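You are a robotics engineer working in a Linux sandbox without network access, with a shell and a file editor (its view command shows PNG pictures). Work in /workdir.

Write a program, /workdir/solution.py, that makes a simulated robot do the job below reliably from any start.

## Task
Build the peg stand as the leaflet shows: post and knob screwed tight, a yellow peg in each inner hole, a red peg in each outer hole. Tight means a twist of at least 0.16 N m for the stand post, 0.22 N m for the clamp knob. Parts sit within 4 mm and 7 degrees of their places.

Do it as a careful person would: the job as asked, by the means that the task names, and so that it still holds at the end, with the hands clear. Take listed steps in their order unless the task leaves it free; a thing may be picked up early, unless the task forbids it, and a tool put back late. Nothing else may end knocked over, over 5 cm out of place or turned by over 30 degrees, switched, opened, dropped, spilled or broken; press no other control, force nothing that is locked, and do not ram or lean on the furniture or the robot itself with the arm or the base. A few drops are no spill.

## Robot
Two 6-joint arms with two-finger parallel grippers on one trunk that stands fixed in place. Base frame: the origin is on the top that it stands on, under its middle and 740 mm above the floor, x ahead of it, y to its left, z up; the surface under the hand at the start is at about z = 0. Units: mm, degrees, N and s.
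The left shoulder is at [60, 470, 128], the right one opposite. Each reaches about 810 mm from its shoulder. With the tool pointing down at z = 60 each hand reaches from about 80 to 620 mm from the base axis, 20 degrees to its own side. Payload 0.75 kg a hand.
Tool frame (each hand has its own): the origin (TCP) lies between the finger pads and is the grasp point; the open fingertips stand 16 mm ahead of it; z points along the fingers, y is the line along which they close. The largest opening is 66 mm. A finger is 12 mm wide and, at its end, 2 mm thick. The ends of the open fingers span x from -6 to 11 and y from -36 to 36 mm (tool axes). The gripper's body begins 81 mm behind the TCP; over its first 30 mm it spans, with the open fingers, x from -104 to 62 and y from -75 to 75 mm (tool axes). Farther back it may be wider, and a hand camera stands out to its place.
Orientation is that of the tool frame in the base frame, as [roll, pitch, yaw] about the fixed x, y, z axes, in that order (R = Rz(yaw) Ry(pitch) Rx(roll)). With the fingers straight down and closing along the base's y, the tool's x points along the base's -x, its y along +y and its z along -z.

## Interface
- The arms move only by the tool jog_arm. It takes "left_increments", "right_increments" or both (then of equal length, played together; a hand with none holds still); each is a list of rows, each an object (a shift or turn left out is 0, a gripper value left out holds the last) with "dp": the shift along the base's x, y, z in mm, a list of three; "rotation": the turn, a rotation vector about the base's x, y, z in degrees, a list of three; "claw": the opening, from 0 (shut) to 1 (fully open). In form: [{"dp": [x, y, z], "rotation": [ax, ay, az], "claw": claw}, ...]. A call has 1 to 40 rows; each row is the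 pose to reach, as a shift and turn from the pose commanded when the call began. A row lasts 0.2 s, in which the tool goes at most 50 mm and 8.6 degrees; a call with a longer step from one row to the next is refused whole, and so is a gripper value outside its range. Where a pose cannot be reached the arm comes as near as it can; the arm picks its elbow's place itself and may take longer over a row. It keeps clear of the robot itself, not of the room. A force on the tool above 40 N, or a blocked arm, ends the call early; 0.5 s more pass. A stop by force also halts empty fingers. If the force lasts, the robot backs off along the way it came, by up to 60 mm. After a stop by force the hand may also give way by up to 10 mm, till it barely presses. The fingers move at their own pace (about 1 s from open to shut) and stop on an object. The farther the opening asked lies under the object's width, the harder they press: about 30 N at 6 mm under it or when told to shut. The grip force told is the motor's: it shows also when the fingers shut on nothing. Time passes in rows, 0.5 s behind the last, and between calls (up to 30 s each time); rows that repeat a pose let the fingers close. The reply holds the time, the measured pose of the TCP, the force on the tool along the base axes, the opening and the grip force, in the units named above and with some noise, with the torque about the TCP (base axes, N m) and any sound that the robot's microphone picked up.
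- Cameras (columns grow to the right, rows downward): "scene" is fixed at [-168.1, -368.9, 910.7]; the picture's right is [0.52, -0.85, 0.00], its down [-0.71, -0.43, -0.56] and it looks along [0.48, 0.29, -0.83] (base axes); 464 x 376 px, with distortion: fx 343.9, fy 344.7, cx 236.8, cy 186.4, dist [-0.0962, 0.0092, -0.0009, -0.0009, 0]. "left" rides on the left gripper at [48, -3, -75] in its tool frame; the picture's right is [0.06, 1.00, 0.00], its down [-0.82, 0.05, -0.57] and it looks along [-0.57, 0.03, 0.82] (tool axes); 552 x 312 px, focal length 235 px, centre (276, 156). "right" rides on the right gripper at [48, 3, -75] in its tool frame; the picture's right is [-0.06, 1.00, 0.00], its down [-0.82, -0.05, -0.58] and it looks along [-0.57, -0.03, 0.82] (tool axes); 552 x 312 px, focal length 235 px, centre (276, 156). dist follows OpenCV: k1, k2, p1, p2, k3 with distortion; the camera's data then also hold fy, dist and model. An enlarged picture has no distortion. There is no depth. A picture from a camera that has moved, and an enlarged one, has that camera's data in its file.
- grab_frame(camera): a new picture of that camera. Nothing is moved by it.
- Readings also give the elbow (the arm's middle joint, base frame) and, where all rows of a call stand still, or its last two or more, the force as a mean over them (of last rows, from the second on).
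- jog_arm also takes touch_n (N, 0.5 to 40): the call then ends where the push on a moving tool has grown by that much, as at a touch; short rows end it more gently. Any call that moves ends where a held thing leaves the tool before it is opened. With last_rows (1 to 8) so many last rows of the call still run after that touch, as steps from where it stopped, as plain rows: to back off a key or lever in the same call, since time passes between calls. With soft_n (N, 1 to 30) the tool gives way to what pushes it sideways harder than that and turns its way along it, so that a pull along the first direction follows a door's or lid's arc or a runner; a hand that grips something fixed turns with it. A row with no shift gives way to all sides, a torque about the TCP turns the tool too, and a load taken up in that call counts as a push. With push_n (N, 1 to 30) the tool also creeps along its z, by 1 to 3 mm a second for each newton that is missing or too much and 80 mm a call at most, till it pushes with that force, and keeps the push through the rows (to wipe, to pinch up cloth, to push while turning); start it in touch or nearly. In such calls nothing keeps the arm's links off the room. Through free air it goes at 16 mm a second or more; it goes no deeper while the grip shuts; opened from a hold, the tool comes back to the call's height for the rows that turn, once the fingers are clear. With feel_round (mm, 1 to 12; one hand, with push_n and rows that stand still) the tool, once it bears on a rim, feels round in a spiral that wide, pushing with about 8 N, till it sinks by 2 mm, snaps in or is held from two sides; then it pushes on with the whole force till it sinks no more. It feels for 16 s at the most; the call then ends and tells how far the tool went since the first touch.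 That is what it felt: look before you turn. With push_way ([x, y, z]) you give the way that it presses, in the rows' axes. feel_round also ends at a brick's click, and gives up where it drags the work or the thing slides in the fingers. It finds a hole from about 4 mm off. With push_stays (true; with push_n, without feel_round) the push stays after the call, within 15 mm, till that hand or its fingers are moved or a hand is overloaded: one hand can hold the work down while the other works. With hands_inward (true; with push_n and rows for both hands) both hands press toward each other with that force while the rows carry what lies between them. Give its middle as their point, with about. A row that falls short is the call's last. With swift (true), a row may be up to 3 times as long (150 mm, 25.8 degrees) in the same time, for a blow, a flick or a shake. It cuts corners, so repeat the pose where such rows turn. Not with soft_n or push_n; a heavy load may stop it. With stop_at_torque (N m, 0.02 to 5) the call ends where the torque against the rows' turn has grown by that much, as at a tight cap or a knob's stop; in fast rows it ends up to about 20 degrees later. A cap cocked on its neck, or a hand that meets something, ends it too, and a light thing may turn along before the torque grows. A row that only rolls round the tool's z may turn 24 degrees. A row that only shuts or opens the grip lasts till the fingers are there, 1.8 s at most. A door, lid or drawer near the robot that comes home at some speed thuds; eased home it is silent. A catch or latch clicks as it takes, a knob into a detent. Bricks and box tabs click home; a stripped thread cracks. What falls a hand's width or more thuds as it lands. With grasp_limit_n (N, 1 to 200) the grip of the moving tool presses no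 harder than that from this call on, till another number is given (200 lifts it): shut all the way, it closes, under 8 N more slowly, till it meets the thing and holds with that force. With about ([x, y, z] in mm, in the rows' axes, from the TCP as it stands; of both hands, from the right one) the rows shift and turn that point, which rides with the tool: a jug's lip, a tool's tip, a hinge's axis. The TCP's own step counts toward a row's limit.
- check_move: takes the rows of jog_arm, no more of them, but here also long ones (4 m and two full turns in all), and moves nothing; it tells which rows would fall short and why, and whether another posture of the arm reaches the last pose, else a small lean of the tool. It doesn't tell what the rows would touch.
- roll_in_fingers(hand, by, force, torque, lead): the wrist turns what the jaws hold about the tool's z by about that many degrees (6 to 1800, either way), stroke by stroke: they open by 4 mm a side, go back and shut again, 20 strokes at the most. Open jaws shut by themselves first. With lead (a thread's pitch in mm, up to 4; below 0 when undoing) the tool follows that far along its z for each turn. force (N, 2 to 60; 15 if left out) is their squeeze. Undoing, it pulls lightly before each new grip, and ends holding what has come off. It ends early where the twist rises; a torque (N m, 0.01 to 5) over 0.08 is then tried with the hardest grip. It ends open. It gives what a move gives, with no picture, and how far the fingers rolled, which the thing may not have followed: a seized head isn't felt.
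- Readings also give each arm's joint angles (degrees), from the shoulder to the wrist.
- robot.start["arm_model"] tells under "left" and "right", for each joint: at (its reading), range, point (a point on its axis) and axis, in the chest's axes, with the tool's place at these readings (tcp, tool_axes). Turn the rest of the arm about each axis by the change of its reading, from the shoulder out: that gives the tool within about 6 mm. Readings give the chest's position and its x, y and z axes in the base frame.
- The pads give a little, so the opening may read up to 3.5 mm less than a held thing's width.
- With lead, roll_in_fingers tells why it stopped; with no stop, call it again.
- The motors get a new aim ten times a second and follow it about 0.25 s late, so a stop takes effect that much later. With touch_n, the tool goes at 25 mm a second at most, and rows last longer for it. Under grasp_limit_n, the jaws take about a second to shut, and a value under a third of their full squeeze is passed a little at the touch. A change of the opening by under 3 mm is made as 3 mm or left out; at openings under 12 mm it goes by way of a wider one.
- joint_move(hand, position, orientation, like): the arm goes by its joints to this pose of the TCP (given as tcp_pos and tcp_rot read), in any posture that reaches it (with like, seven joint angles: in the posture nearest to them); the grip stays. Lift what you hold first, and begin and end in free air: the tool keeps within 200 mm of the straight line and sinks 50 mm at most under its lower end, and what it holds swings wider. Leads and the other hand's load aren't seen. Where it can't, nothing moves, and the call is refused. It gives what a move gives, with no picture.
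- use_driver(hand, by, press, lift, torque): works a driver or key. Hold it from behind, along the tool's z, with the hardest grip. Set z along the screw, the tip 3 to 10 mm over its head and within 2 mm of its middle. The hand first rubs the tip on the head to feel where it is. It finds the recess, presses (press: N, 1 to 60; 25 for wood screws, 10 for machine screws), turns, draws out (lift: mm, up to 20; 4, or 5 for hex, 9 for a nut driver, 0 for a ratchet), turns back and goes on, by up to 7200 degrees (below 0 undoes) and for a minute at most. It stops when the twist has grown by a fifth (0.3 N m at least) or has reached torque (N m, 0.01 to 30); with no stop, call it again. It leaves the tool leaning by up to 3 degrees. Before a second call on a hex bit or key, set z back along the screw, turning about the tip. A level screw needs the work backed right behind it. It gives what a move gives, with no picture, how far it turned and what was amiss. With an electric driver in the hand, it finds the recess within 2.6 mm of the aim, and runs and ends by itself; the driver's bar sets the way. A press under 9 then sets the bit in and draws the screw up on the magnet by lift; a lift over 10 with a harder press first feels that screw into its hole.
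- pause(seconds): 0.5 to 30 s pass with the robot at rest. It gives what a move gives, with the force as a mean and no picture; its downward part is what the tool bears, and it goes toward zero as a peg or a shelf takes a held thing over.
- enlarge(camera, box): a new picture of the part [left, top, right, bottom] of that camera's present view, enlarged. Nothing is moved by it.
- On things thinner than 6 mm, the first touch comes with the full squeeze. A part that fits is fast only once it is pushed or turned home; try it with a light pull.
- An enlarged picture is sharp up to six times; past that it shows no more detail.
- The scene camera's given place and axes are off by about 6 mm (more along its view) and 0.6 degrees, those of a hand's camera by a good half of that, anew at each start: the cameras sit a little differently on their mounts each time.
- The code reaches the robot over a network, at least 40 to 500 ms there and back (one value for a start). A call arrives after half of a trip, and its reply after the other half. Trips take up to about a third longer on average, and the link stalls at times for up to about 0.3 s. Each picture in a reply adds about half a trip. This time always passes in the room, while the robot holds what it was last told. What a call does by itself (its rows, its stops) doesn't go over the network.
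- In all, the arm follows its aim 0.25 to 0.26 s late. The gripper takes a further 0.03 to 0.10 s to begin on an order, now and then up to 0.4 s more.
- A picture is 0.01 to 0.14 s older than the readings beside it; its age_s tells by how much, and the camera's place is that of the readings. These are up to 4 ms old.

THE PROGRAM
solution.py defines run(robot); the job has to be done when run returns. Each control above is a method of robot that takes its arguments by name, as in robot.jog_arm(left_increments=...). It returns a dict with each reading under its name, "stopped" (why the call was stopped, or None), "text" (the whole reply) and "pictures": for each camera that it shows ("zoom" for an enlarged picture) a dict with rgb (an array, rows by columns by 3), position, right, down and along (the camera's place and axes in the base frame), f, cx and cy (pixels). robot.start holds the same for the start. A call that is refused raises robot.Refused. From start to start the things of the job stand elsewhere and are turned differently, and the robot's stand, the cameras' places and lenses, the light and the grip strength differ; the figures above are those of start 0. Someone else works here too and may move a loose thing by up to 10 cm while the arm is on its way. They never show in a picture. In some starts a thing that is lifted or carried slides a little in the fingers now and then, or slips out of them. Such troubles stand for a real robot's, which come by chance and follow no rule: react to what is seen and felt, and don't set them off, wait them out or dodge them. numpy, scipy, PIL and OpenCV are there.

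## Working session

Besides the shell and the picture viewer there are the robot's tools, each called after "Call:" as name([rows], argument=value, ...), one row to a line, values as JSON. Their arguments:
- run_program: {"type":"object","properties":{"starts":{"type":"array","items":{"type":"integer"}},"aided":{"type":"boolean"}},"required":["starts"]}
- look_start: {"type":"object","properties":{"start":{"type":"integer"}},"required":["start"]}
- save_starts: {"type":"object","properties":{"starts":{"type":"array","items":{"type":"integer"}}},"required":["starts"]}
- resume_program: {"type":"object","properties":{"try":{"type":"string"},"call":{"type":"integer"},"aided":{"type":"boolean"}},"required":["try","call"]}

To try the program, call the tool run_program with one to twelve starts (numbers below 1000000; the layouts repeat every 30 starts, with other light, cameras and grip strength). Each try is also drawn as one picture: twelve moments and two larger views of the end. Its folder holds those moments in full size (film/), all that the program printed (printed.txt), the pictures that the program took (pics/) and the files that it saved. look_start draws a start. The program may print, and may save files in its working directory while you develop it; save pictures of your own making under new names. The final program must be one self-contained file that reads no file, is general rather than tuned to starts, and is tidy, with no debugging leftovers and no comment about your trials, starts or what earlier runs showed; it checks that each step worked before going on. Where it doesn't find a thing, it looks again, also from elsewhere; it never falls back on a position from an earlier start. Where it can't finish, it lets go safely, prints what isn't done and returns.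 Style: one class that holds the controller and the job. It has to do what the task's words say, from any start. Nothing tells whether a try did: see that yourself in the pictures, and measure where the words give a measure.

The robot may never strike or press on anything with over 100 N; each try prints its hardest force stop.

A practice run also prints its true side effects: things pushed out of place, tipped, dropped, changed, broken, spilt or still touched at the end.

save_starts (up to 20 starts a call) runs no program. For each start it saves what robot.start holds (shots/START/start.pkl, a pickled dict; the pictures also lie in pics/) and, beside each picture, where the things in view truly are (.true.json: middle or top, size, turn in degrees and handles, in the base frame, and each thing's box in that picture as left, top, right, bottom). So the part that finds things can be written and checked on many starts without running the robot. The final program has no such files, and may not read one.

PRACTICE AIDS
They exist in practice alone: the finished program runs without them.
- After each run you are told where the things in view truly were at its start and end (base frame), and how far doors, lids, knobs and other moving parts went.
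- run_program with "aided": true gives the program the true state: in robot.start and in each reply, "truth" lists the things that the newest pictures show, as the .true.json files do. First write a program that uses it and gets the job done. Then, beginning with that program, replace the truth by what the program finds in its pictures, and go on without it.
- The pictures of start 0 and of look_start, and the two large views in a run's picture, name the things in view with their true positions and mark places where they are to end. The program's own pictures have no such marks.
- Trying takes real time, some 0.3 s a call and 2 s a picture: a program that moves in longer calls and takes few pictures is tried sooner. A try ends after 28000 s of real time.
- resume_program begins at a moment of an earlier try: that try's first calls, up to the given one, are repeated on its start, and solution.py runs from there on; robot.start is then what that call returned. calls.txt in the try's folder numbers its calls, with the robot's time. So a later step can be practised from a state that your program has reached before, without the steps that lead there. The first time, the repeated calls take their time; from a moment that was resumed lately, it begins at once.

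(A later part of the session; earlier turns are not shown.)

Call:
run_program(starts=[63,66,70,78,80,84,85,88,107,112,109,111], aided=true)

```text
start 63: the program ran to its end; ended at 1586 s after 886 calls; force stops 0; side effects: none; picture: runs/041_start63/film.png
truly, at the start (base frame, mm): weighted foot middle [197.0, -5.0, 28.0], turned 35.0 degrees; arm hub middle [393.0, -97.0, 25.0], turned 71.0 degrees; peg arm middle [250.0, 288.0, 27.0], turned -80.0 degrees; yellow hanging peg middle [164.0, -161.0, 46.0], turned -104.0 degrees; red hanging peg middle [141.0, -258.0, 46.0], turned -104.0 degrees; peg arm middle [316.0, 257.0, 27.0], turned -104.0 degrees; yellow hanging peg middle [216.0, -225.0, 46.0], turned -104.0 degrees; red hanging peg middle [153.0, -209.0, 46.0], turned -104.0 degrees; peg arm middle [374.0, 243.0, 27.0], turned -104.0 degrees; yellow hanging peg middle [192.0, -322.0, 46.0], turned -104.0 degrees; red hanging peg middle [227.0, -176.0, 46.0], turned -104.0 degrees; peg arm middle [477.0, 322.0, 11.0], turned 91.0 degrees; yellow hanging peg middle [129.0, -307.0, 46.0], turned -104.0 degrees; red hanging peg middle [204.0, -273.0, 46.0], turned -104.0 degrees; stand post middle [455.0, -132.0, 20.0], turned 93.0 degrees; clamp knob middle [268.0, -271.0, 18.0], turned -88.0 degrees
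truly, at the end (base frame, mm): weighted foot middle [233.0, -20.0, 28.0], turned 34.0 degrees; arm hub middle [233.0, -20.0, 251.0], turned 105.0 degrees; peg arm middle [253.0, -96.0, 252.0], turned -74.0 degrees; yellow hanging peg middle [253.0, -92.0, 244.0], turned -75.0 degrees; red hanging peg middle [266.0, -142.0, 241.0], turned 106.0 degrees; peg arm middle [212.0, 56.0, 251.0], turned 105.0 degrees; yellow hanging peg middle [160.0, -40.0, 243.0], turned -163.0 degrees; red hanging peg middle [110.0, -53.0, 241.0], turned 16.0 degrees; peg arm middle [156.0, -41.0, 252.0], turned -165.0 degrees; yellow hanging peg middle [214.0, 53.0, 243.0], turned 106.0 degrees; red hanging peg middle [354.0, 18.0, 241.0], turned -162.0 degrees; peg arm middle [308.0, 3.0, 251.0], turned 18.0 degrees; yellow hanging peg middle [304.0, 2.0, 243.0], turned 17.0 degrees; red hanging peg middle [200.0, 103.0, 242.0], turned 106.0 degrees; stand post middle [233.0, -20.0, 157.0], turned -13.0 degrees; clamp knob middle [233.0, -20.0, 278.0], turned 177.0 degrees
Trying again: the knob is not where it was.
Trying again: the yellow 2 does not sit in its place.
Trying again: the yellow 2 lies otherwise in the hand than planned.
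The peg stand is built.

start 66: the program ran to its end; ended at 1456 s after 816 calls; force stops 0; side effects: none; picture: runs/041_start66/film.png
truly, at the start (base frame, mm): weighted foot middle [243.0, 96.0, 28.0], turned -155.0 degrees; arm hub middle [526.0, 120.0, 25.0], turned 95.0 degrees; peg arm middle [203.0, 272.0, 22.0], turned 34.0 degrees; yellow hanging peg middle [272.0, -91.0, 46.0], turned -85.0 degrees; red hanging peg middle [280.0, -190.0, 46.0], turned -85.0 degrees; peg arm middle [282.0, 354.0, 27.0], turned -85.0 degrees; yellow hanging peg middle [341.0, -135.0, 46.0], turned -85.0 degrees; red hanging peg middle [276.0, -140.0, 46.0], turned -85.0 degrees; peg arm middle [342.0, 359.0, 27.0], turned -85.0 degrees; yellow hanging peg middle [350.0, -234.0, 46.0], turned -85.0 degrees; red hanging peg middle [336.0, -85.0, 46.0], turned -85.0 degrees; peg arm middle [444.0, 352.0, 25.0], turned -118.0 degrees; yellow hanging peg middle [285.0, -240.0, 46.0], turned -85.0 degrees; red hanging peg middle [345.0, -184.0, 46.0], turned -85.0 degrees; stand post middle [509.0, 35.0, 19.0], turned 83.0 degrees; clamp knob middle [410.0, -145.0, 18.0], turned -106.0 degrees
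truly, at the end (base frame, mm): weighted foot middle [262.0, 28.0, 28.0], turned -155.0 degrees; arm hub middle [262.0, 28.0, 251.0], turned 114.0 degrees; peg arm middle [334.0, 60.0, 252.0], turned 24.0 degrees; yellow hanging peg middle [231.0, 97.0, 244.0], turned -63.0 degrees; red hanging peg middle [149.0, -29.0, 241.0], turned -154.0 degrees; peg arm middle [230.0, 100.0, 251.0], turned 114.0 degrees; yellow hanging peg middle [292.0, -41.0, 243.0], turned -66.0 degrees; red hanging peg middle [210.0, 143.0, 241.0], turned -66.0 degrees; peg arm middle [293.0, -44.0, 252.0], turned -66.0 degrees; yellow hanging peg middle [195.0, -6.0, 243.0], turned -150.0 degrees; red hanging peg middle [378.0, 80.0, 242.0], turned -155.0 degrees; peg arm middle [192.0, -8.0, 252.0], turned -152.0 degrees; yellow hanging peg middle [330.0, 59.0, 243.0], turned -155.0 degrees; red hanging peg middle [313.0, -88.0, 243.0], turned -67.0 degrees; stand post middle [262.0, 28.0, 157.0], turned 124.0 degrees; clamp knob middle [262.0, 28.0, 278.0], turned 155.0 degrees
Trying again: no free way for the right hand.
The peg stand is built.

start 70: the program ran to its end; ended at 1488 s after 814 calls; force stops 0; side effects: none; picture: runs/041_start70/film.png
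truly, at the start (base frame, mm): weighted foot middle [219.0, 36.0, 28.0], turned -84.0 degrees; arm hub middle [473.0, -11.0, 25.0], turned 44.0 degrees; peg arm middle [217.0, 338.0, 22.0], turned -49.0 degrees; yellow hanging peg middle [219.0, -167.0, 46.0], turned -94.0 degrees; red hanging peg middle [211.0, -267.0, 46.0], turned -94.0 degrees; peg arm middle [313.0, 253.0, 27.0], turned 80.0 degrees; yellow hanging peg middle [280.0, -222.0, 46.0], turned -94.0 degrees; red hanging peg middle [215.0, -217.0, 46.0], turned -94.0 degrees; peg arm middle [362.0, 264.0, 27.0], turned -94.0 degrees; yellow hanging peg middle [272.0, -322.0, 46.0], turned -94.0 degrees; red hanging peg middle [283.0, -172.0, 46.0], turned -94.0 degrees; peg arm middle [453.0, 225.0, 26.0], turned -128.0 degrees; yellow hanging peg middle [207.0, -317.0, 46.0], turned -94.0 degrees; red hanging peg middle [276.0, -272.0, 46.0], turned -94.0 degrees; stand post middle [474.0, -102.0, 21.0], turned 107.0 degrees; clamp knob middle [411.0, -256.0, 18.0], turned 25.0 degrees
truly, at the end (base frame, mm): weighted foot middle [252.0, -23.0, 28.0], turned -98.0 degrees; arm hub middle [253.0, -23.0, 251.0], turned 26.0 degrees; peg arm middle [183.0, -60.0, 251.0], turned -151.0 degrees; yellow hanging peg middle [186.0, -58.0, 243.0], turned -151.0 degrees; red hanging peg middle [141.0, -83.0, 241.0], turned 29.0 degrees; peg arm middle [218.0, 48.0, 252.0], turned 117.0 degrees; yellow hanging peg middle [320.0, 10.0, 244.0], turned -155.0 degrees; red hanging peg middle [367.0, 33.0, 241.0], turned -153.0 degrees; peg arm middle [324.0, 12.0, 252.0], turned 26.0 degrees; yellow hanging peg middle [219.0, 44.0, 243.0], turned -64.0 degrees; red hanging peg middle [303.0, -140.0,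 241.0], turned -68.0 degrees; peg arm middle [284.0, -95.0, 251.0], turned -67.0 degrees; yellow hanging peg middle [283.0, -91.0, 243.0], turned 113.0 degrees; red hanging peg middle [196.0, 91.0, 241.0], turned -64.0 degrees; stand post middle [252.0, -23.0, 157.0], turned -82.0 degrees; clamp knob middle [252.0, -23.0, 278.0], turned 143.0 degrees
The peg stand is built.

start 78: the program ran to its end; ended at 1770 s after 874 calls; force stops 0; side effects: none; picture: runs/041_start78/film.png
truly, at the start (base frame, mm): weighted foot middle [234.0, 3.0, 28.0], turned 67.0 degrees; arm hub middle [422.0, -17.0, 25.0], turned 50.0 degrees; peg arm middle [225.0, 236.0, 10.0], turned -22.0 degrees; yellow hanging peg middle [207.0, -195.0, 46.0], turned -100.0 degrees; red hanging peg middle [191.0, -294.0, 46.0], turned -100.0 degrees; peg arm middle [254.0, 341.0, 12.0], turned 84.0 degrees; yellow hanging peg middle [263.0, -255.0, 46.0], turned -100.0 degrees; red hanging peg middle [199.0, -244.0, 46.0], turned -100.0 degrees; peg arm middle [539.0, 234.0, 15.0], turned 73.0 degrees; yellow hanging peg middle [247.0, -354.0, 46.0], turned -100.0 degrees; red hanging peg middle [271.0, -206.0, 46.0], turned -100.0 degrees; peg arm middle [443.0, 251.0, 26.0], turned -102.0 degrees; yellow hanging peg middle [183.0, -343.0, 46.0], turned -100.0 degrees; red hanging peg middle [255.0, -304.0, 46.0], turned -100.0 degrees; stand post middle [314.0, -221.0, 22.0], turned 166.0 degrees; clamp knob middle [372.0, -304.0, 18.0], turned -100.0 degrees
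truly, at the end (base frame, mm): weighted foot middle [265.0, -41.0, 28.0], turned 69.0 degrees; arm hub middle [266.0, -41.0, 251.0], turned -157.0 degrees; peg arm middle [295.0, -114.0, 252.0], turned -68.0 degrees; yellow hanging peg middle [196.0, -69.0, 242.0], turned -156.0 degrees; red hanging peg middle [213.0, 74.0, 242.0], turned 115.0 degrees; peg arm middle [339.0, -12.0, 252.0], turned 22.0 degrees; yellow hanging peg middle [234.0, 27.0, 243.0], turned -68.0 degrees; red hanging peg middle [147.0, -88.0, 242.0], turned -156.0 degrees; peg arm middle [192.0, -70.0, 251.0], turned -159.0 degrees; yellow hanging peg middle [335.0, -14.0, 243.0], turned 21.0 degrees; red hanging peg middle [315.0, -159.0, 242.0], turned -69.0 degrees; peg arm middle [233.0, 30.0, 251.0], turned 115.0 degrees; yellow hanging peg middle [294.0, -111.0, 244.0], turned 109.0 degrees; red hanging peg middle [384.0, 6.0, 242.0], turned -157.0 degrees; stand post middle [265.0, -41.0, 157.0], turned -59.0 degrees; clamp knob middle [265.0, -41.0, 278.0], turned 170.0 degrees
The peg stand is built.

start 80: the program ran to its end; ended at 1537 s after 778 calls; force stops 0; side effects: none; picture: runs/041_start80/film.png
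truly, at the start (base frame, mm): weighted foot middle [276.0, -2.0, 28.0], turned -9.0 degrees; arm hub middle [472.0, 184.0, 25.0], turned 79.0 degrees; peg arm middle [194.0, 201.0, 26.0], turned 79.0 degrees; yellow hanging peg middle [209.0, -160.0, 46.0], turned -92.0 degrees; red hanging peg middle [206.0, -260.0, 46.0], turned -92.0 degrees; peg arm middle [272.0, 279.0, 27.0], turned -92.0 degrees; yellow hanging peg middle [273.0, -212.0, 46.0], turned -92.0 degrees; red hanging peg middle [208.0, -210.0, 46.0], turned -92.0 degrees; peg arm middle [332.0, 278.0, 27.0], turned -92.0 degrees; yellow hanging peg middle [270.0, -312.0, 46.0], turned -92.0 degrees; red hanging peg middle [274.0, -162.0, 46.0], turned -92.0 degrees; peg arm middle [400.0, 300.0, 27.0], turned -103.0 degrees; yellow hanging peg middle [205.0, -310.0, 46.0], turned -92.0 degrees; red hanging peg middle [271.0, -262.0, 46.0], turned -92.0 degrees; stand post middle [482.0, -65.0, 20.0], turned 112.0 degrees; clamp knob middle [347.0, -243.0, 18.0], turned -125.0 degrees
truly, at the end (base frame, mm): weighted foot middle [246.0, -27.0, 28.0], turned -9.0 degrees; arm hub middle [247.0, -26.0, 251.0], turned 112.0 degrees; peg arm middle [175.0, -58.0, 251.0], turned -156.0 degrees; yellow hanging peg middle [178.0, -56.0, 243.0], turned -156.0 degrees; red hanging peg middle [291.0, -145.0, 241.0], turned -69.0 degrees; peg arm middle [217.0, 47.0, 252.0], turned 112.0 degrees; yellow hanging peg middle [274.0, -96.0, 244.0], turned -70.0 degrees; red hanging peg middle [131.0, -78.0, 241.0], turned -155.0 degrees; peg arm middle [320.0, 3.0, 251.0], turned 22.0 degrees; yellow hanging peg middle [219.0, 43.0, 243.0], turned -68.0 degrees; red hanging peg middle [365.0, 21.0,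 241.0], turned -158.0 degrees; peg arm middle [274.0, -100.0, 251.0], turned -70.0 degrees; yellow hanging peg middle [317.0, 2.0, 243.0], turned -157.0 degrees; red hanging peg middle [199.0, 91.0, 241.0], turned -69.0 degrees; stand post middle [246.0, -27.0, 157.0], turned -152.0 degrees; clamp knob middle [246.0, -27.0, 278.0], turned 108.0 degrees
The peg stand is built.

start 84: the program ran to its end; ended at 1677 s after 851 calls; force stops 0; side effects: none; picture: runs/041_start84/film.png
truly, at the start (base frame, mm): weighted foot middle [225.0, 28.0, 28.0], turned -126.0 degrees; arm hub middle [515.0, -56.0, 25.0], turned -137.0 degrees; peg arm middle [259.0, 273.0, 27.0], turned -95.0 degrees; yellow hanging peg middle [226.0, -167.0, 46.0], turned -95.0 degrees; red hanging peg middle [217.0, -267.0, 46.0], turned -95.0 degrees; peg arm middle [320.0, 317.0, 26.0], turned -97.0 degrees; yellow hanging peg middle [286.0, -223.0, 46.0], turned -95.0 degrees; red hanging peg middle [222.0, -217.0, 46.0], turned -95.0 degrees; peg arm middle [526.0, 283.0, 15.0], turned 65.0 degrees; yellow hanging peg middle [277.0, -323.0, 46.0], turned -95.0 degrees; red hanging peg middle [291.0, -174.0, 46.0], turned -95.0 degrees; peg arm middle [404.0, 316.0, 26.0], turned -68.0 degrees; yellow hanging peg middle [212.0, -317.0, 46.0], turned -95.0 degrees; red hanging peg middle [282.0, -273.0, 46.0], turned -95.0 degrees; stand post middle [335.0, -187.0, 22.0], turned 86.0 degrees; clamp knob middle [398.0, -264.0, 18.0], turned -95.0 degrees
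truly, at the end (base frame, mm): weighted foot middle [275.0, -25.0, 28.0], turned -132.0 degrees; arm hub middle [275.0, -25.0, 251.0], turned -159.0 degrees; peg arm middle [247.0, 49.0, 252.0], turned 111.0 degrees; yellow hanging peg middle [205.0, -49.0, 243.0], turned -161.0 degrees; red hanging peg middle [230.0, 95.0, 242.0], turned 114.0 degrees; peg arm middle [301.0, -99.0, 251.0], turned -72.0 degrees; yellow hanging peg middle [345.0, 3.0, 243.0], turned -158.0 degrees; red hanging peg middle [155.0, -67.0, 241.0], turned -157.0 degrees; peg arm middle [201.0, -51.0, 251.0], turned -161.0 degrees; yellow hanging peg middle [248.0, 45.0, 243.0], turned -69.0 degrees; red hanging peg middle [394.0, 23.0, 242.0], turned -158.0 degrees; peg arm middle [348.0, 4.0, 252.0], turned 22.0 degrees; yellow hanging peg middle [300.0, -95.0, 243.0], turned 108.0 degrees; red hanging peg middle [316.0, -144.0, 241.0], turned -74.0 degrees; stand post middle [275.0, -25.0, 157.0], turned -73.0 degrees; clamp knob middle [275.0, -25.0, 278.0], turned 145.0 degrees
The peg stand is built.

start 85: the program ran to its end; ended at 1473 s after 799 calls; force stops 0; side effects: none; picture: runs/041_start85/film.png
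truly, at the start (base frame, mm): weighted foot middle [309.0, 6.0, 28.0], turned -14.0 degrees; arm hub middle [479.0, -73.0, 25.0], turned 142.0 degrees; peg arm middle [276.0, 284.0, 27.0], turned 81.0 degrees; yellow hanging peg middle [199.0, -123.0, 46.0], turned -99.0 degrees; red hanging peg middle [183.0, -222.0, 46.0], turned -99.0 degrees; peg arm middle [320.0, 305.0, 27.0], turned -99.0 degrees; yellow hanging peg middle [255.0, -183.0, 46.0], turned -99.0 degrees; red hanging peg middle [191.0, -172.0, 46.0], turned -99.0 degrees; peg arm middle [399.0, 352.0, 20.0], turned 86.0 degrees; yellow hanging peg middle [239.0, -282.0, 46.0], turned -99.0 degrees; red hanging peg middle [263.0, -134.0, 46.0], turned -99.0 degrees; peg arm middle [484.0, 313.0, 15.0], turned 119.0 degrees; yellow hanging peg middle [175.0, -271.0, 46.0], turned -99.0 degrees; red hanging peg middle [247.0, -232.0, 46.0], turned -99.0 degrees; stand post middle [352.0, -152.0, 22.0], turned -133.0 degrees; clamp knob middle [364.0, -231.0, 18.0], turned -99.0 degrees
truly, at the end (base frame, mm): weighted foot middle [245.0, -10.0, 28.0], turned -11.0 degrees; arm hub middle [245.0, -11.0, 251.0], turned -151.0 degrees; peg arm middle [177.0, -49.0, 252.0], turned -150.0 degrees; yellow hanging peg middle [180.0, -48.0, 243.0], turned -150.0 degrees; red hanging peg middle [136.0, -73.0, 241.0], turned 27.0 degrees; peg arm middle [315.0, 27.0, 251.0], turned 29.0 degrees; yellow hanging peg middle [313.0, 25.0, 243.0], turned -150.0 degrees; red hanging peg middle [182.0, 100.0, 241.0], turned -60.0 degrees; peg arm middle [206.0, 58.0, 252.0], turned 120.0 degrees; yellow hanging peg middle [209.0, 55.0, 244.0], turned 118.0 degrees; red hanging peg middle [306.0, -122.0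, 242.0], turned -60.0 degrees; peg arm middle [283.0, -80.0, 251.0], turned -61.0 degrees; yellow hanging peg middle [282.0, -76.0, 243.0], turned 119.0 degrees; red hanging peg middle [356.0, 50.0, 241.0], turned -149.0 degrees; stand post middle [245.0, -10.0, 157.0], turned -88.0 degrees; clamp knob middle [245.0, -10.0, 278.0], turned 119.0 degrees
The peg stand is built.

start 88: the program ran to its end; ended at 585 s after 365 calls; force stops 1, the hardest at 45 N; side effects: drip arm1 is still touched; picture: runs/041_start88/film.png
truly, at the start (base frame, mm): weighted foot middle [228.0, 65.0, 28.0], turned -18.0 degrees; arm hub middle [425.0, 48.0, 25.0], turned -83.0 degrees; peg arm middle [288.0, 288.0, 27.0], turned -42.0 degrees; yellow hanging peg middle [235.0, -188.0, 46.0], turned -89.0 degrees; red hanging peg middle [236.0, -288.0, 46.0], turned -89.0 degrees; peg arm middle [149.0, 334.0, 14.0], turned 82.0 degrees; yellow hanging peg middle [300.0, -237.0, 46.0], turned -89.0 degrees; red hanging peg middle [235.0, -238.0, 46.0], turned -89.0 degrees; peg arm middle [444.0, 248.0, 15.0], turned 92.0 degrees; yellow hanging peg middle [301.0, -337.0, 46.0], turned -89.0 degrees; red hanging peg middle [300.0, -187.0, 46.0], turned -89.0 degrees; peg arm middle [401.0, 255.0, 27.0], turned -89.0 degrees; yellow hanging peg middle [236.0, -338.0, 46.0], turned -89.0 degrees; red hanging peg middle [301.0, -287.0, 46.0], turned -89.0 degrees; stand post middle [517.0, -100.0, 19.0], turned -83.0 degrees; clamp knob middle [359.0, -260.0, 18.0], turned 155.0 degrees
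truly, at the end (base frame, mm): weighted foot middle [243.0, 66.0, 28.0], turned -26.0 degrees; arm hub middle [243.0, 66.0, 251.0], turned -63.0 degrees; peg arm middle [288.0, 289.0, 27.0], turned -42.0 degrees; yellow hanging peg middle [235.0, -188.0, 46.0], turned -89.0 degrees; red hanging peg middle [236.0, -288.0, 46.0], turned -89.0 degrees; peg arm middle [303.0, 509.0, 298.0], turned 180.0 degrees; yellow hanging peg middle [300.0, -237.0, 46.0], turned -89.0 degrees; red hanging peg middle [235.0, -238.0, 46.0], turned -89.0 degrees; peg arm middle [172.0, 31.0, 250.0], turned -153.0 degrees; yellow hanging peg middle [301.0, -337.0, 46.0], turned -89.0 degrees; red hanging peg middle [300.0, -187.0, 46.0], turned -89.0 degrees; peg arm middle [313.0, 102.0, 250.0], turned 27.0 degrees; yellow hanging peg middle [236.0, -338.0, 46.0], turned -89.0 degrees; red hanging peg middle [301.0, -287.0, 46.0], turned -89.0 degrees; stand post middle [243.0, 66.0, 157.0], turned -143.0 degrees; clamp knob middle [358.0, -260.0, 18.0], turned 155.0 degrees
Trying again: the arm 4 lies otherwise than planned.
Trying again: no way to change the grip on the arm 4.
Trying again: no way to change the grip on the arm 4.
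Trying again: no way to change the grip on the arm 4.
Trying again: the arm 4 is not rightly between the fingers.
Trying again: no way to change the grip on the arm 4.
Trying again: no way to change the grip on the arm 4.
Trying again: no way to change the grip on the arm 4.
Trying again: no way to change the grip on the arm 4.
Trying again: no way to change the grip on the arm 4.
stopped

start 107: the program ran to its end; ended at 1552 s after 847 calls; force stops 0; side effects: none; picture: runs/041_start107/film.png
truly, at the start (base frame, mm): weighted foot middle [234.0, 51.0, 28.0], turned -115.0 degrees; arm hub middle [536.0, -79.0, 23.0], turned -173.0 degrees; peg arm middle [220.0, 234.0, 10.0], turned -8.0 degrees; yellow hanging peg middle [233.0, -118.0, 46.0], turned -91.0 degrees; red hanging peg middle [232.0, -218.0, 46.0], turned -91.0 degrees; peg arm middle [479.0, 355.0, 15.0], turned -98.0 degrees; yellow hanging peg middle [298.0, -168.0, 46.0], turned -91.0 degrees; red hanging peg middle [233.0, -168.0, 46.0], turned -91.0 degrees; peg arm middle [304.0, 395.0, 25.0], turned -97.0 degrees; yellow hanging peg middle [297.0, -268.0, 46.0], turned -91.0 degrees; red hanging peg middle [298.0, -118.0, 46.0], turned -91.0 degrees; peg arm middle [408.0, 322.0, 27.0], turned -91.0 degrees; yellow hanging peg middle [232.0, -268.0, 46.0], turned -91.0 degrees; red hanging peg middle [297.0, -218.0, 46.0], turned -91.0 degrees; stand post middle [412.0, -67.0, 22.0], turned -45.0 degrees; clamp knob middle [412.0, -199.0, 18.0], turned -91.0 degrees
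truly, at the end (base frame, mm): weighted foot middle [233.0, -7.0, 28.0], turned -115.0 degrees; arm hub middle [233.0, -7.0, 251.0], turned -143.0 degrees; peg arm middle [172.0, -57.0, 251.0], turned -141.0 degrees; yellow hanging peg middle [175.0, -54.0, 242.0], turned -142.0 degrees; red hanging peg middle [336.0, 68.0, 241.0], turned -143.0 degrees; peg arm middle [297.0, 39.0, 252.0], turned 36.0 degrees; yellow hanging peg middle [294.0, 37.0, 243.0], turned -143.0 degrees; red hanging peg middle [135.0, -87.0, 242.0], turned -141.0 degrees; peg arm middle [282.0, -70.0, 252.0], turned -52.0 degrees; yellow hanging peg middle [187.0, 51.0, 243.0], turned -54.0 degrees; red hanging peg middle [154.0, 92.0, 242.0], turned -52.0 degrees; peg arm middle [184.0, 54.0, 251.0], turned 129.0 degrees; yellow hanging peg middle [279.0, -67.0, 243.0], turned 128.0 degrees; red hanging peg middle [311.0, -107.0, 242.0], turned -53.0 degrees; stand post middle [233.0, -7.0, 157.0], turned -130.0 degrees; clamp knob middle [233.0, -7.0, 278.0], turned 176.0 degrees
Trying again: the hub is not where it was.
Trying again: the arm 4 is not where it was.
The peg stand is built.

start 112: the program ran to its end; ended at 1627 s after 888 calls; force stops 0; side effects: none; picture: runs/041_start112/film.png
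truly, at the start (base frame, mm): weighted foot middle [216.0, -28.0, 28.0], turned -19.0 degrees; arm hub middle [380.0, 47.0, 25.0], turned 150.0 degrees; peg arm middle [324.0, 130.0, 15.0], turned 16.0 degrees; yellow hanging peg middle [282.0, -188.0, 46.0], turned -86.0 degrees; red hanging peg middle [288.0, -288.0, 46.0], turned -86.0 degrees; peg arm middle [247.0, 313.0, 10.0], turned -8.0 degrees; yellow hanging peg middle [350.0, -234.0, 46.0], turned -86.0 degrees; red hanging peg middle [285.0, -238.0, 46.0], turned -86.0 degrees; peg arm middle [364.0, 259.0, 27.0], turned -86.0 degrees; yellow hanging peg middle [356.0, -334.0, 46.0], turned -86.0 degrees; red hanging peg middle [347.0, -184.0, 46.0], turned -86.0 degrees; peg arm middle [424.0, 263.0, 27.0], turned -86.0 degrees; yellow hanging peg middle [291.0, -338.0, 46.0], turned -86.0 degrees; red hanging peg middle [353.0, -284.0, 46.0], turned -86.0 degrees; stand post middle [547.0, -56.0, 19.0], turned -17.0 degrees; clamp knob middle [466.0, -257.0, 18.0], turned -86.0 degrees
truly, at the end (base frame, mm): weighted foot middle [314.0, -56.0, 28.0], turned -20.0 degrees; arm hub middle [313.0, -55.0, 251.0], turned 22.0 degrees; peg arm middle [387.0, -28.0, 251.0], turned 20.0 degrees; yellow hanging peg middle [340.0, -126.0, 243.0], turned -70.0 degrees; red hanging peg middle [357.0, -175.0, 241.0], turned -72.0 degrees; peg arm middle [340.0, -129.0, 251.0], turned -70.0 degrees; yellow hanging peg middle [244.0, -83.0, 243.0], turned -156.0 degrees; red hanging peg middle [264.0, 62.0, 241.0], turned -67.0 degrees; peg arm middle [240.0, -84.0, 252.0], turned -159.0 degrees; yellow hanging peg middle [285.0, 14.0, 242.0], turned -69.0 degrees; red hanging peg middle [195.0, -102.0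, 242.0], turned -159.0 degrees; peg arm middle [283.0, 17.0, 251.0], turned 113.0 degrees; yellow hanging peg middle [384.0, -29.0, 243.0], turned 21.0 degrees; red hanging peg middle [432.0, -12.0, 241.0], turned -158.0 degrees; stand post middle [314.0, -56.0, 157.0], turned -109.0 degrees; clamp knob middle [314.0, -56.0, 278.0], turned -147.0 degrees
Trying again: the arm 3 is not where it was.
The peg stand is built.

start 109: the program ran to its end; ended at 1485 s after 867 calls; force stops 0; side effects: none; picture: runs/041_start109/film.png
truly, at the start (base frame, mm): weighted foot middle [215.0, 37.0, 28.0], turned -29.0 degrees; arm hub middle [424.0, -34.0, 25.0], turned -92.0 degrees; peg arm middle [202.0, 340.0, 11.0], turned 100.0 degrees; yellow hanging peg middle [193.0, -152.0, 46.0], turned -98.0 degrees; red hanging peg middle [180.0, -251.0, 46.0], turned -98.0 degrees; peg arm middle [245.0, 184.0, 23.0], turned 168.0 degrees; yellow hanging peg middle [251.0, -210.0, 46.0], turned -98.0 degrees; red hanging peg middle [187.0, -202.0, 46.0], turned -98.0 degrees; peg arm middle [361.0, 271.0, 27.0], turned -98.0 degrees; yellow hanging peg middle [238.0, -310.0, 46.0], turned -98.0 degrees; red hanging peg middle [258.0, -161.0, 46.0], turned -98.0 degrees; peg arm middle [485.0, 292.0, 15.0], turned 63.0 degrees; yellow hanging peg middle [174.0, -301.0, 46.0], turned -98.0 degrees; red hanging peg middle [245.0, -260.0, 46.0], turned -98.0 degrees; stand post middle [386.0, -141.0, 22.0], turned -139.0 degrees; clamp knob middle [382.0, -257.0, 18.0], turned -44.0 degrees
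truly, at the end (base frame, mm): weighted foot middle [243.0, -21.0, 28.0], turned -26.0 degrees; arm hub middle [242.0, -20.0, 251.0], turned 25.0 degrees; peg arm middle [313.0, 14.0, 251.0], turned 26.0 degrees; yellow hanging peg middle [174.0, -50.0, 243.0], turned -155.0 degrees; red hanging peg middle [356.0, 36.0, 241.0], turned 26.0 degrees; peg arm middle [170.0, -53.0, 252.0], turned -156.0 degrees; yellow hanging peg middle [211.0, 48.0, 243.0], turned -65.0 degrees; red hanging peg middle [127.0, -72.0, 241.0], turned -156.0 degrees; peg arm middle [274.0, -92.0, 251.0], turned -67.0 degrees; yellow hanging peg middle [311.0, 13.0, 243.0], turned 24.0 degrees; red hanging peg middle [189.0, 96.0, 241.0], turned -66.0 degrees; peg arm middle [210.0, 52.0, 252.0], turned 115.0 degrees; yellow hanging peg middle [273.0, -89.0, 243.0], turned 114.0 degrees; red hanging peg middle [294.0, -137.0, 241.0], turned 112.0 degrees; stand post middle [243.0, -21.0, 157.0], turned -166.0 degrees; clamp knob middle [243.0, -21.0, 278.0], turned 107.0 degrees
Trying again: the red 2 lies otherwise than planned.
Trying again: the red 2 lies otherwise in the hand than planned.
The peg stand is built.

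start 111: the program ran to its end; ended at 1567 s after 871 calls; force stops 0; side effects: none; picture: runs/041_start111/film.png
truly, at the start (base frame, mm): weighted foot middle [252.0, 52.0, 28.0], turned 125.0 degrees; arm hub middle [546.0, -92.0, 25.0], turned 56.0 degrees; peg arm middle [217.0, 304.0, 27.0], turned -106.0 degrees; yellow hanging peg middle [279.0, -167.0, 46.0], turned -85.0 degrees; red hanging peg middle [287.0, -267.0, 46.0], turned -85.0 degrees; peg arm middle [294.0, 277.0, 27.0], turned -85.0 degrees; yellow hanging peg middle [348.0, -212.0, 46.0], turned -85.0 degrees; red hanging peg middle [283.0, -217.0, 46.0], turned -85.0 degrees; peg arm middle [354.0, 281.0, 27.0], turned -85.0 degrees; yellow hanging peg middle [356.0, -312.0, 46.0], turned -85.0 degrees; red hanging peg middle [344.0, -162.0, 46.0], turned -85.0 degrees; peg arm middle [477.0, 337.0, 22.0], turned -143.0 degrees; yellow hanging peg middle [291.0, -317.0, 46.0], turned -85.0 degrees; red hanging peg middle [352.0, -262.0, 46.0], turned -85.0 degrees; stand post middle [437.0, -143.0, 22.0], turned 15.0 degrees; clamp knob middle [400.0, -228.0, 18.0], turned -77.0 degrees
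truly, at the end (base frame, mm): weighted foot middle [302.0, -47.0, 28.0], turned 120.0 degrees; arm hub middle [302.0, -46.0, 251.0], turned 34.0 degrees; peg arm middle [346.0, -112.0, 252.0], turned -56.0 degrees; yellow hanging peg middle [240.0, -88.0, 243.0], turned -144.0 degrees; red hanging peg middle [409.0, 23.0, 241.0], turned -146.0 degrees; peg arm middle [368.0, -3.0, 251.0], turned 33.0 degrees; yellow hanging peg middle [259.0, 16.0, 243.0], turned -57.0 degrees; red hanging peg middle [197.0, -117.0, 242.0], turned -143.0 degrees; peg arm middle [257.0, 18.0, 251.0], turned 125.0 degrees; yellow hanging peg middle [345.0, -107.0, 244.0], turned -56.0 degrees; red hanging peg middle [229.0, 58.0, 241.0], turned -55.0 degrees; peg arm middle [237.0, -90.0, 252.0], turned -146.0 degrees; yellow hanging peg middle [366.0, -6.0, 243.0], turned 35.0 degrees; red hanging peg middle [374.0, -151.0, 242.0], turned -57.0 degrees; stand post middle [302.0, -47.0, 157.0], turned 7.0 degrees; clamp knob middle [302.0, -47.0, 278.0], turned -171.0 degrees
The peg stand is built.
```

```bash
cd /workdir; ./sm 041; grep -h yaws runs/041_start63/log.txt | awk '{print $5,$7,$9,$11}' | uniq | tr '\n' ';'; echo; for d in runs/041_*; do echo $d $(grep -c leant $d/log.txt) $(awk '/STEP screw/{f=1;n++} /yaws/{ if(f==2){printf "%s:%d/%d ", n,($7-$5+720)%360,($11-$7+720)%360; f=0}; l=sprintf("end:%d/%d",($7-$5+720)%360,($11-$7+720)%360)} /STEP screw/{f=2} END{print l}' $d/log.txt); done
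```

```text
== 041_start107: 27:slide 44:P 83:screw 148:H 153:!!the hub is not where it was@lose 155:seek hub 158:H 186:A 216:A 253:A 290:A 302:!!the arm 4 is not where it was@lose 304:seek arm 4 306:A 337:K 371:screw 465:slide 484:slide 507:Y 546:press_home ('yellow 3',) 561:Y 597:press_home ('yellow 1',) 611:Y 647:Y 686:R 720:R 760:press_home ('red 4',) 773:R 804:R 840:inspect (0,) 
== 041_start109: 27:slide 44:P 78:screw 143:H 174:A 232:A 261:A 298:A 338:K 398:screw 485:slide 503:Y 540:Y 574:press_home ('yellow 3',) 588:Y 621:Y 660:R 704:press_home ('red 1',) 719:R 724:!!the red 2 lies otherwise than planned@pick 726:R 767:R 803:R 825:!!the red 2 lies otherwise in the hand than planned@measure 828:R 861:inspect (0,) 
== 041_start111: 27:slide 44:P 79:screw 148:H 180:A 219:A 253:A 294:A 341:K 399:screw 502:slide 526:Y 564:Y 599:press_home ('yellow 2',) 613:Y 648:press_home ('yellow 4',) 661:Y 693:R 731:press_home ('red 2',) 746:R 778:press_home ('red 4',) 791:R 825:R 866:inspect (0,) 
== 041_start112: 27:slide 37:down 44:slide 54:down 61:slide 77:P 114:screw 180:H 209:A 241:A 290:A 297:!!the arm 3 is not where it was@lose 299:seek arm 3 304:A 341:A 379:K 414:screw 512:slide 534:Y 570:press_home ('yellow 1',) 584:Y 616:press_home ('yellow 4',) 630:Y 663:Y 699:R 732:press_home ('red 3',) 747:R 784:press_home ('red 1',) 797:R 830:R 869:press_home ('red 4',) 885:inspect (0,) 
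== 041_start63: 27:slide 44:P 80:screw 141:H 173:A 211:A 242:A 280:A 311:K 321:!!the knob is not where it was@lose 323:seek knob 325:K 364:screw 454:slide 473:Y 505:Y 542:press_home ('yellow 2',) 566:!!the yellow 2 does not sit in its place@check_seat 568:Y 589:!!the yellow 2 lies otherwise in the hand than planned@measure 592:Y 619:press_home ('yellow 2',) 635:Y 668:Y 708:R 747:R 781:press_home ('red 2',) 794:R 831:press_home ('red 3',) 846:R 882:inspect (0,) 
== 041_start66: 27:P 68:screw 133:H 166:A 199:A 246:A 291:A 330:K 363:screw 447:slide 463:Y 498:Y 532:press_home ('yellow 4',) 546:Y 582:Y 619:R 644:!!no free way for the right hand@travel 647:R 670:R 717:press_home ('red 3',) 731:R 763:press_home ('red 1',) 776:R 808:inspect (0,) 
== 041_start70: 27:slide 43:P 78:screw 141:H 171:A 207:A 246:A 277:A 313:K 350:screw 434:slide 460:Y 503:press_home ('yellow 1',) 517:Y 548:Y 590:Y 632:R 671:press_home ('red 2',) 685:R 722:press_home ('red 3',) 735:R 768:R 808:inspect (0,) 
== 041_start78: 27:slide 42:P 79:screw 142:H 183:A 223:A 255:A 287:A 326:K 400:screw 497:slide 519:Y 559:Y 597:press_home ('yellow 2',) 610:Y 646:Y 685:R 738:R 775:press_home ('red 2',) 788:R 825:R 869:inspect (0,) 
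== 041_start80: 27:slide 42:P 71:screw 135:H 167:A 199:A 237:A 272:A 306:K 343:screw 437:slide 454:Y 490:press_home ('yellow 1',) 505:Y 539:Y 576:Y 610:R 646:press_home ('red 2',) 660:R 699:R 734:R 772:inspect (0,) 
== 041_start84: 27:slide 44:P 78:screw 143:H 176:A 211:A 242:A 281:A 313:K 386:screw 479:slide 505:Y 550:press_home ('yellow 1',) 564:Y 596:Y 631:Y 667:press_home ('yellow 4',) 683:R 722:R 764:R 796:press_home ('red 3',) 813:R 846:inspect (0,) 
== 041_start85: 27:slide 42:P 78:screw 142:H 175:A 205:A 242:A 274:A 311:K 342:screw 444:slide 463:Y 495:Y 535:press_home ('yellow 2',) 550:Y 583:Y 627:R 664:press_home ('red 1',) 679:R 711:press_home ('red 3',) 724:R 759:R 796:inspect (0,) 
== 041_start88: 27:P 87:screw 150:H 182:A 212:A 245:A 283:!!the arm 4 lies otherwise than planned@pick 288:A 288:!!no way to change the grip on the arm 4@change_of_grip 293:A 293:!!no way to change the grip on the arm 4@change_of_grip 298:A 298:!!no way to change the grip on the arm 4@change_of_grip 303:A 323:!!the arm 4 is not rightly between the fingers@grip 328:A 328:!!no way to change the grip on the arm 4@change_of_grip 333:A 333:!!no way to change the grip on the arm 4@change_of_grip 337:A 337:!!no way to change the grip on the arm 4@change_of_grip 341:A 341:!!no way to change the grip on the arm 4@change_of_grip 345:seek_stand (0,) 362:A 362:!!no way to change the grip on the arm 4@change_of_grip 365:A 
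35.0 93.0 71.0 -88.0;34.0 92.0 71.0 -88.0;34.0 -13.0 71.0 -88.0;34.0 -10.0 71.0 -88.0;34.0 -10.0 112.0 -88.0;34.0 -10.0 111.0 -88.0;34.0 -10.0 110.0 -88.0;34.0 -10.0 109.0 -88.0;34.0 -10.0 109.0 -74.0;34.0 -10.0 108.0 -170.0;34.0 -13.0 105.0 177.0;
runs/041_start107 0 1:345/39 2:345/306 end:345/306
runs/041_start109 0 1:214/129 2:219/274 end:220/273
runs/041_start111 0 1:249/273 2:247/182 end:247/182
runs/041_start112 0 1:272/19 2:270/322 end:271/322
runs/041_start63 0 1:316/282 2:313/190 end:313/190
runs/041_start66 0 1:277/132 2:277/32 end:279/31
runs/041_start70 0 1:15/102 2:15/226 end:16/225
runs/041_start78 0 1:238/315 2:232/229 end:232/229
runs/041_start80 0 1:221/24 2:217/261 end:217/260
runs/041_start84 0 1:62/328 2:60/217 end:59/218
runs/041_start85 0 1:291/343 2:283/207 end:283/207
runs/041_start88 10 1:242/291 end:243/298
```

```bash
cd /workdir; grep -h yaws runs/041_start109/log.txt | awk '{print $1,$5,$7,$9,$11}' | uniq -f1 | tr '\n' ';'; echo; ./lg 041_start109 125 143 | grep "roll\|jaws" | cut -c1-90;  ./lg 041_start109 465 485 | grep "roll\|jaws" | cut -c1-90; ./lg 041_start88 245 303 150 | grep -v "yaws\|see s\|jaws\|see [lr]" | cut -c1-170
```

```text
[27 -29.0 -139.0 -92.0 -44.0;[44 -26.0 -139.0 -92.0 -44.0;[78 -27.0 -173.0 -92.0 -44.0;[174 -27.0 -173.0 22.0 -44.0;[261 -27.0 -173.0 20.0 -44.0;[298 -27.0 -173.0 19.0 -44.0;[338 -27.0 -173.0 18.0 -44.0;[398 -27.0 -173.0 18.0 122.0;[485 -27.0 -168.0 23.0 106.0;[503 -26.0 -166.0 25.0 107.0;
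[125 225s] roll l 36 twist 0.31 F [-1.5 4.9 0.2] open 30.8
[127 228s] jaws l 48.0 -> 48.0 0.0
[128 228s] roll l -1 twist -0.01 F [1.6 -1.2 -1.8] open 48.0
[132 232s] jaws l 0 -> 30.4 33.0
[133 234s] roll l 5 twist 0.26 F [-1.9 2.9 0.1] open 30.4
[134 235s] roll l 9 twist 0.41 F [1. -4.4 6.2] open 30.4
[135 236s] jaws l 48.0 -> 48.4 0.1
[141 247s] jaws r 66 -> 66.0 0.0
[465 789s] jaws l 0 -> 30.0 19.5
[466 791s] roll l -61 twist 0.32 F [-0.2 0.6 0.9] open 29.6
[468 793s] jaws l 47.8 -> 47.6 0.0
[469 795s] roll l -2 twist -0.00 F [-2.3 1.9 -4.7] open 47.6
[473 799s] jaws l 0 -> 30.4 32.5
[474 800s] roll l 4 twist 0.06 F [3.2 -6. 8.] open 29.6
[475 801s] roll l 10 twist 0.34 F [2.7 -7.4 8.2] open 29.6
[476 802s] jaws l 47.8 -> 47.6 0.0
[481 813s] jaws r 66 -> 65.6 0.0
[245 392s] arm 2 true [298. 100. 250.] tilt 3 yaw 26 err [-0.3 -2. 0.6] dtilt -0.1
[245 392s] hub true [228. 65. 251.] tilt 0 yaw -64 err [-1.4 -1. 0.3] dtilt 0.3 | tip [-0.5 0.3 0.3] lean [3.1 0.2] sd [0.3 0.9 0.4]
[245 392s] STEP fit_part ('arm',)
[245 392s] PICK arm 4 left cost 0.0 w 11.3 T [85.6 -10.6 -6.] tilt 10
[246 396s] travel r park [-6.8 -23.7 100.2 -2.1 102.7 -6.7] calls 1 miss 9.9 cpu 0.0
[249 403s] travel l pick [-44.9 -15.3 139.3 -5.9 76.1 53.2] calls 2 miss 5.9 cpu 0.2
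[250 403s] arm 4 true [149. 334. 14.] tilt 90 yaw 82 err [-0.7 4.5 1.8] dtilt -15.2
[251 405s] glide l [-9.6 12.8 -32.2] err [1. -0.8 0.8] [-0.3 0.1 0.] F [2.5 -4.2 -0.3] 
[252 405s] arm 4 true [149. 334. 14.] tilt 90 yaw 82 err [-1.1 6. 1.] dtilt -14.6
[253 407s] <jog_arm> None left hand out of reach, approached as far as the arm can: row 4 (row 4: the arm would meet the robot's body; short by 6.0 mm
[253 407s] glide l [-6.2 4.4 -20.8] err [2.1 -3.8 10.7] [0.2 0.6 -0.2] F [2.1 -0.3 3.6] 
[254 408s] <jog_arm> None left hand out of reach, approached as far as the arm can: row 1 (row 1: the arm would meet the robot's body; short by 5.0 mm
[254 408s] glide l [-2.1 3.8 -10.7] err [2.1 -3.8 10.6] [0.2 0.6 -0.2] F [1.4 -0.6 3.1] 
[255 408s] <jog_arm> None left hand out of reach, approached as far as the arm can: row 1 (row 1: the arm would meet the robot's body; short by 4.0 mm
[255 408s] glide l [-2.1 3.8 -10.6] err [2.1 -3.8 10.6] [0.2 0.6 -0.2] F [1.7 -0.3 3.1] 
[256 409s] <jog_arm> None left hand out of reach, approached as far as the arm can: row 1 (row 1: the arm would meet the robot's body; short by 3.0 mm
[256 409s] glide l [-2.1 3.8 -10.6] err [2.1 -3.8 10.6] [0.2 0.6 -0.2] F [1.8 0. 3.4] 
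[258 412s] glide l [0. 0. 60.] err [0.6 -2.1 0.3] [-0.6 -0.7 0.1] F [2.1 -0.2 -6.1] 
[259 412s] arm 4 true [151. 333. 92.] tilt 79 yaw 98 err [-0.8 2.3 -5.9] dtilt -3.6
[261 414s] arm 4 true [151. 333. 92.] tilt 79 yaw 98 err [-1. 2.5 -5.7] dtilt -3.7
[261 414s] picked, slip [0. 0. 0.] [0. 0. -0.]
[269 438s] travel l regrip [-52. 38.5 99.2 -7.2 -75.9 63.] calls 8 miss 3.8 cpu 7.2
[270 438s] arm 4 true [432. -5. 216.] tilt 137 yaw -16 err [5.6 -5.4 2.3] dtilt 3.3
[272 439s] arm 4 true [432. -5. 216.] tilt 137 yaw -17 err [-5.8 -0.5 -1.5] dtilt 5.4
[272 439s] PICK arm 4 right cost 0.0 w 27 T [40.6 0. -0.4] tilt 50
[280 450s] travel r pick [58.7 16.8 125.8 13.2 -67.4 137.4] calls 7 miss 2.4 cpu 0.1
[281 450s] arm 4 true [432. -5. 216.] tilt 138 yaw -17 err [-0.1 -5.1 1.4] dtilt 0.3
[282 453s] glide r [16. 44.2 -15.1] err [-0.8 -2.2 0.6] [0.2 0.2 -0.2] F [-3.7 -9.5 3.5] 
[283 453s] arm 4 true [437. -2. 216.] tilt 138 yaw -16 err [-0.7 -5.8 0.4] dtilt 0.5
[283 453s] TROUBLE the arm 4 lies otherwise than planned ['fit_part', 'regrip', 'pick', 'pick']
[285 455s] glide l [0. 0. 30.] err [2.2 -1.3 -21.8] [1.8 1.3 0.3] F [8.2 -4.7 -15.4] 
[286 457s] glide r [-30.2 -8.2 -24.9] err [2. 4.4 -9.5] [-1.5 1.6 1.1] F [1.7 1.2 2.1] 
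[288 457s] STEP fit_part ('arm',)
[288 457s] TROUBLE no way to change the grip on the arm 4 ['fit_part', 'regrip', 'change_of_grip']
[290 463s] glide l [0. 0. 30.] err [4.7 1.5 -8.7] [1.1 0.2 0.6] F [1.3 1.7 -11.3] 
[291 465s] <jog_arm> None the right forearm leant on something, up to 17 N
[291 465s] glide r [-30.5 -9.3 -24.1] err [22.5 5.1 3.8] [-0.2 3.1 0.1] F [8.5 10.5 9.2] 
[293 465s] STEP fit_part ('arm',)
[293 465s] TROUBLE no way to change the grip on the arm 4 ['fit_part', 'regrip', 'change_of_grip']
[294 470s] <jog_arm> None the right forearm leant on something, up to 13 N
[295 471s] <jog_arm> None the right forearm leant on something, up to 13 N
[295 471s] glide l [0. 0. 30.] err [-0.9 -1.1 0.7] [-0.4 0.1 -0.6] F [-1.4 0.8 -6.7] 
[296 473s] <jog_arm> stopped in row 6 (right hand): the force on the tool passed its limit at 45 N (the readings are from after the stop); the command
[296 473s] glide r [-31.7 -9.5 -22.4] err [29.9 5.8 25.2] [1.4 -0.4 0.3] F [-0.2 -2.1 0.1] 
[298 473s] STEP fit_part ('arm',)
[298 473s] TROUBLE no way to change the grip on the arm 4 ['fit_part', 'regrip', 'change_of_grip']
[300 479s] <jog_arm> None the left wrist leant on something, up to 6 N
[300 479s] glide l [0. 0. 30.] err [-2.3 1. 11.2] [-1.2 -0.9 -0.3] F [-1.3 0.7 -5.5] 
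[301 481s] glide r [-31.5 -9.2 -22.9] err [31.1 5.1 23.2] [1.1 1.2 0.1] F [21.4 10.5 21.4] 
[303 481s] STEP fit_part ('arm',)
```

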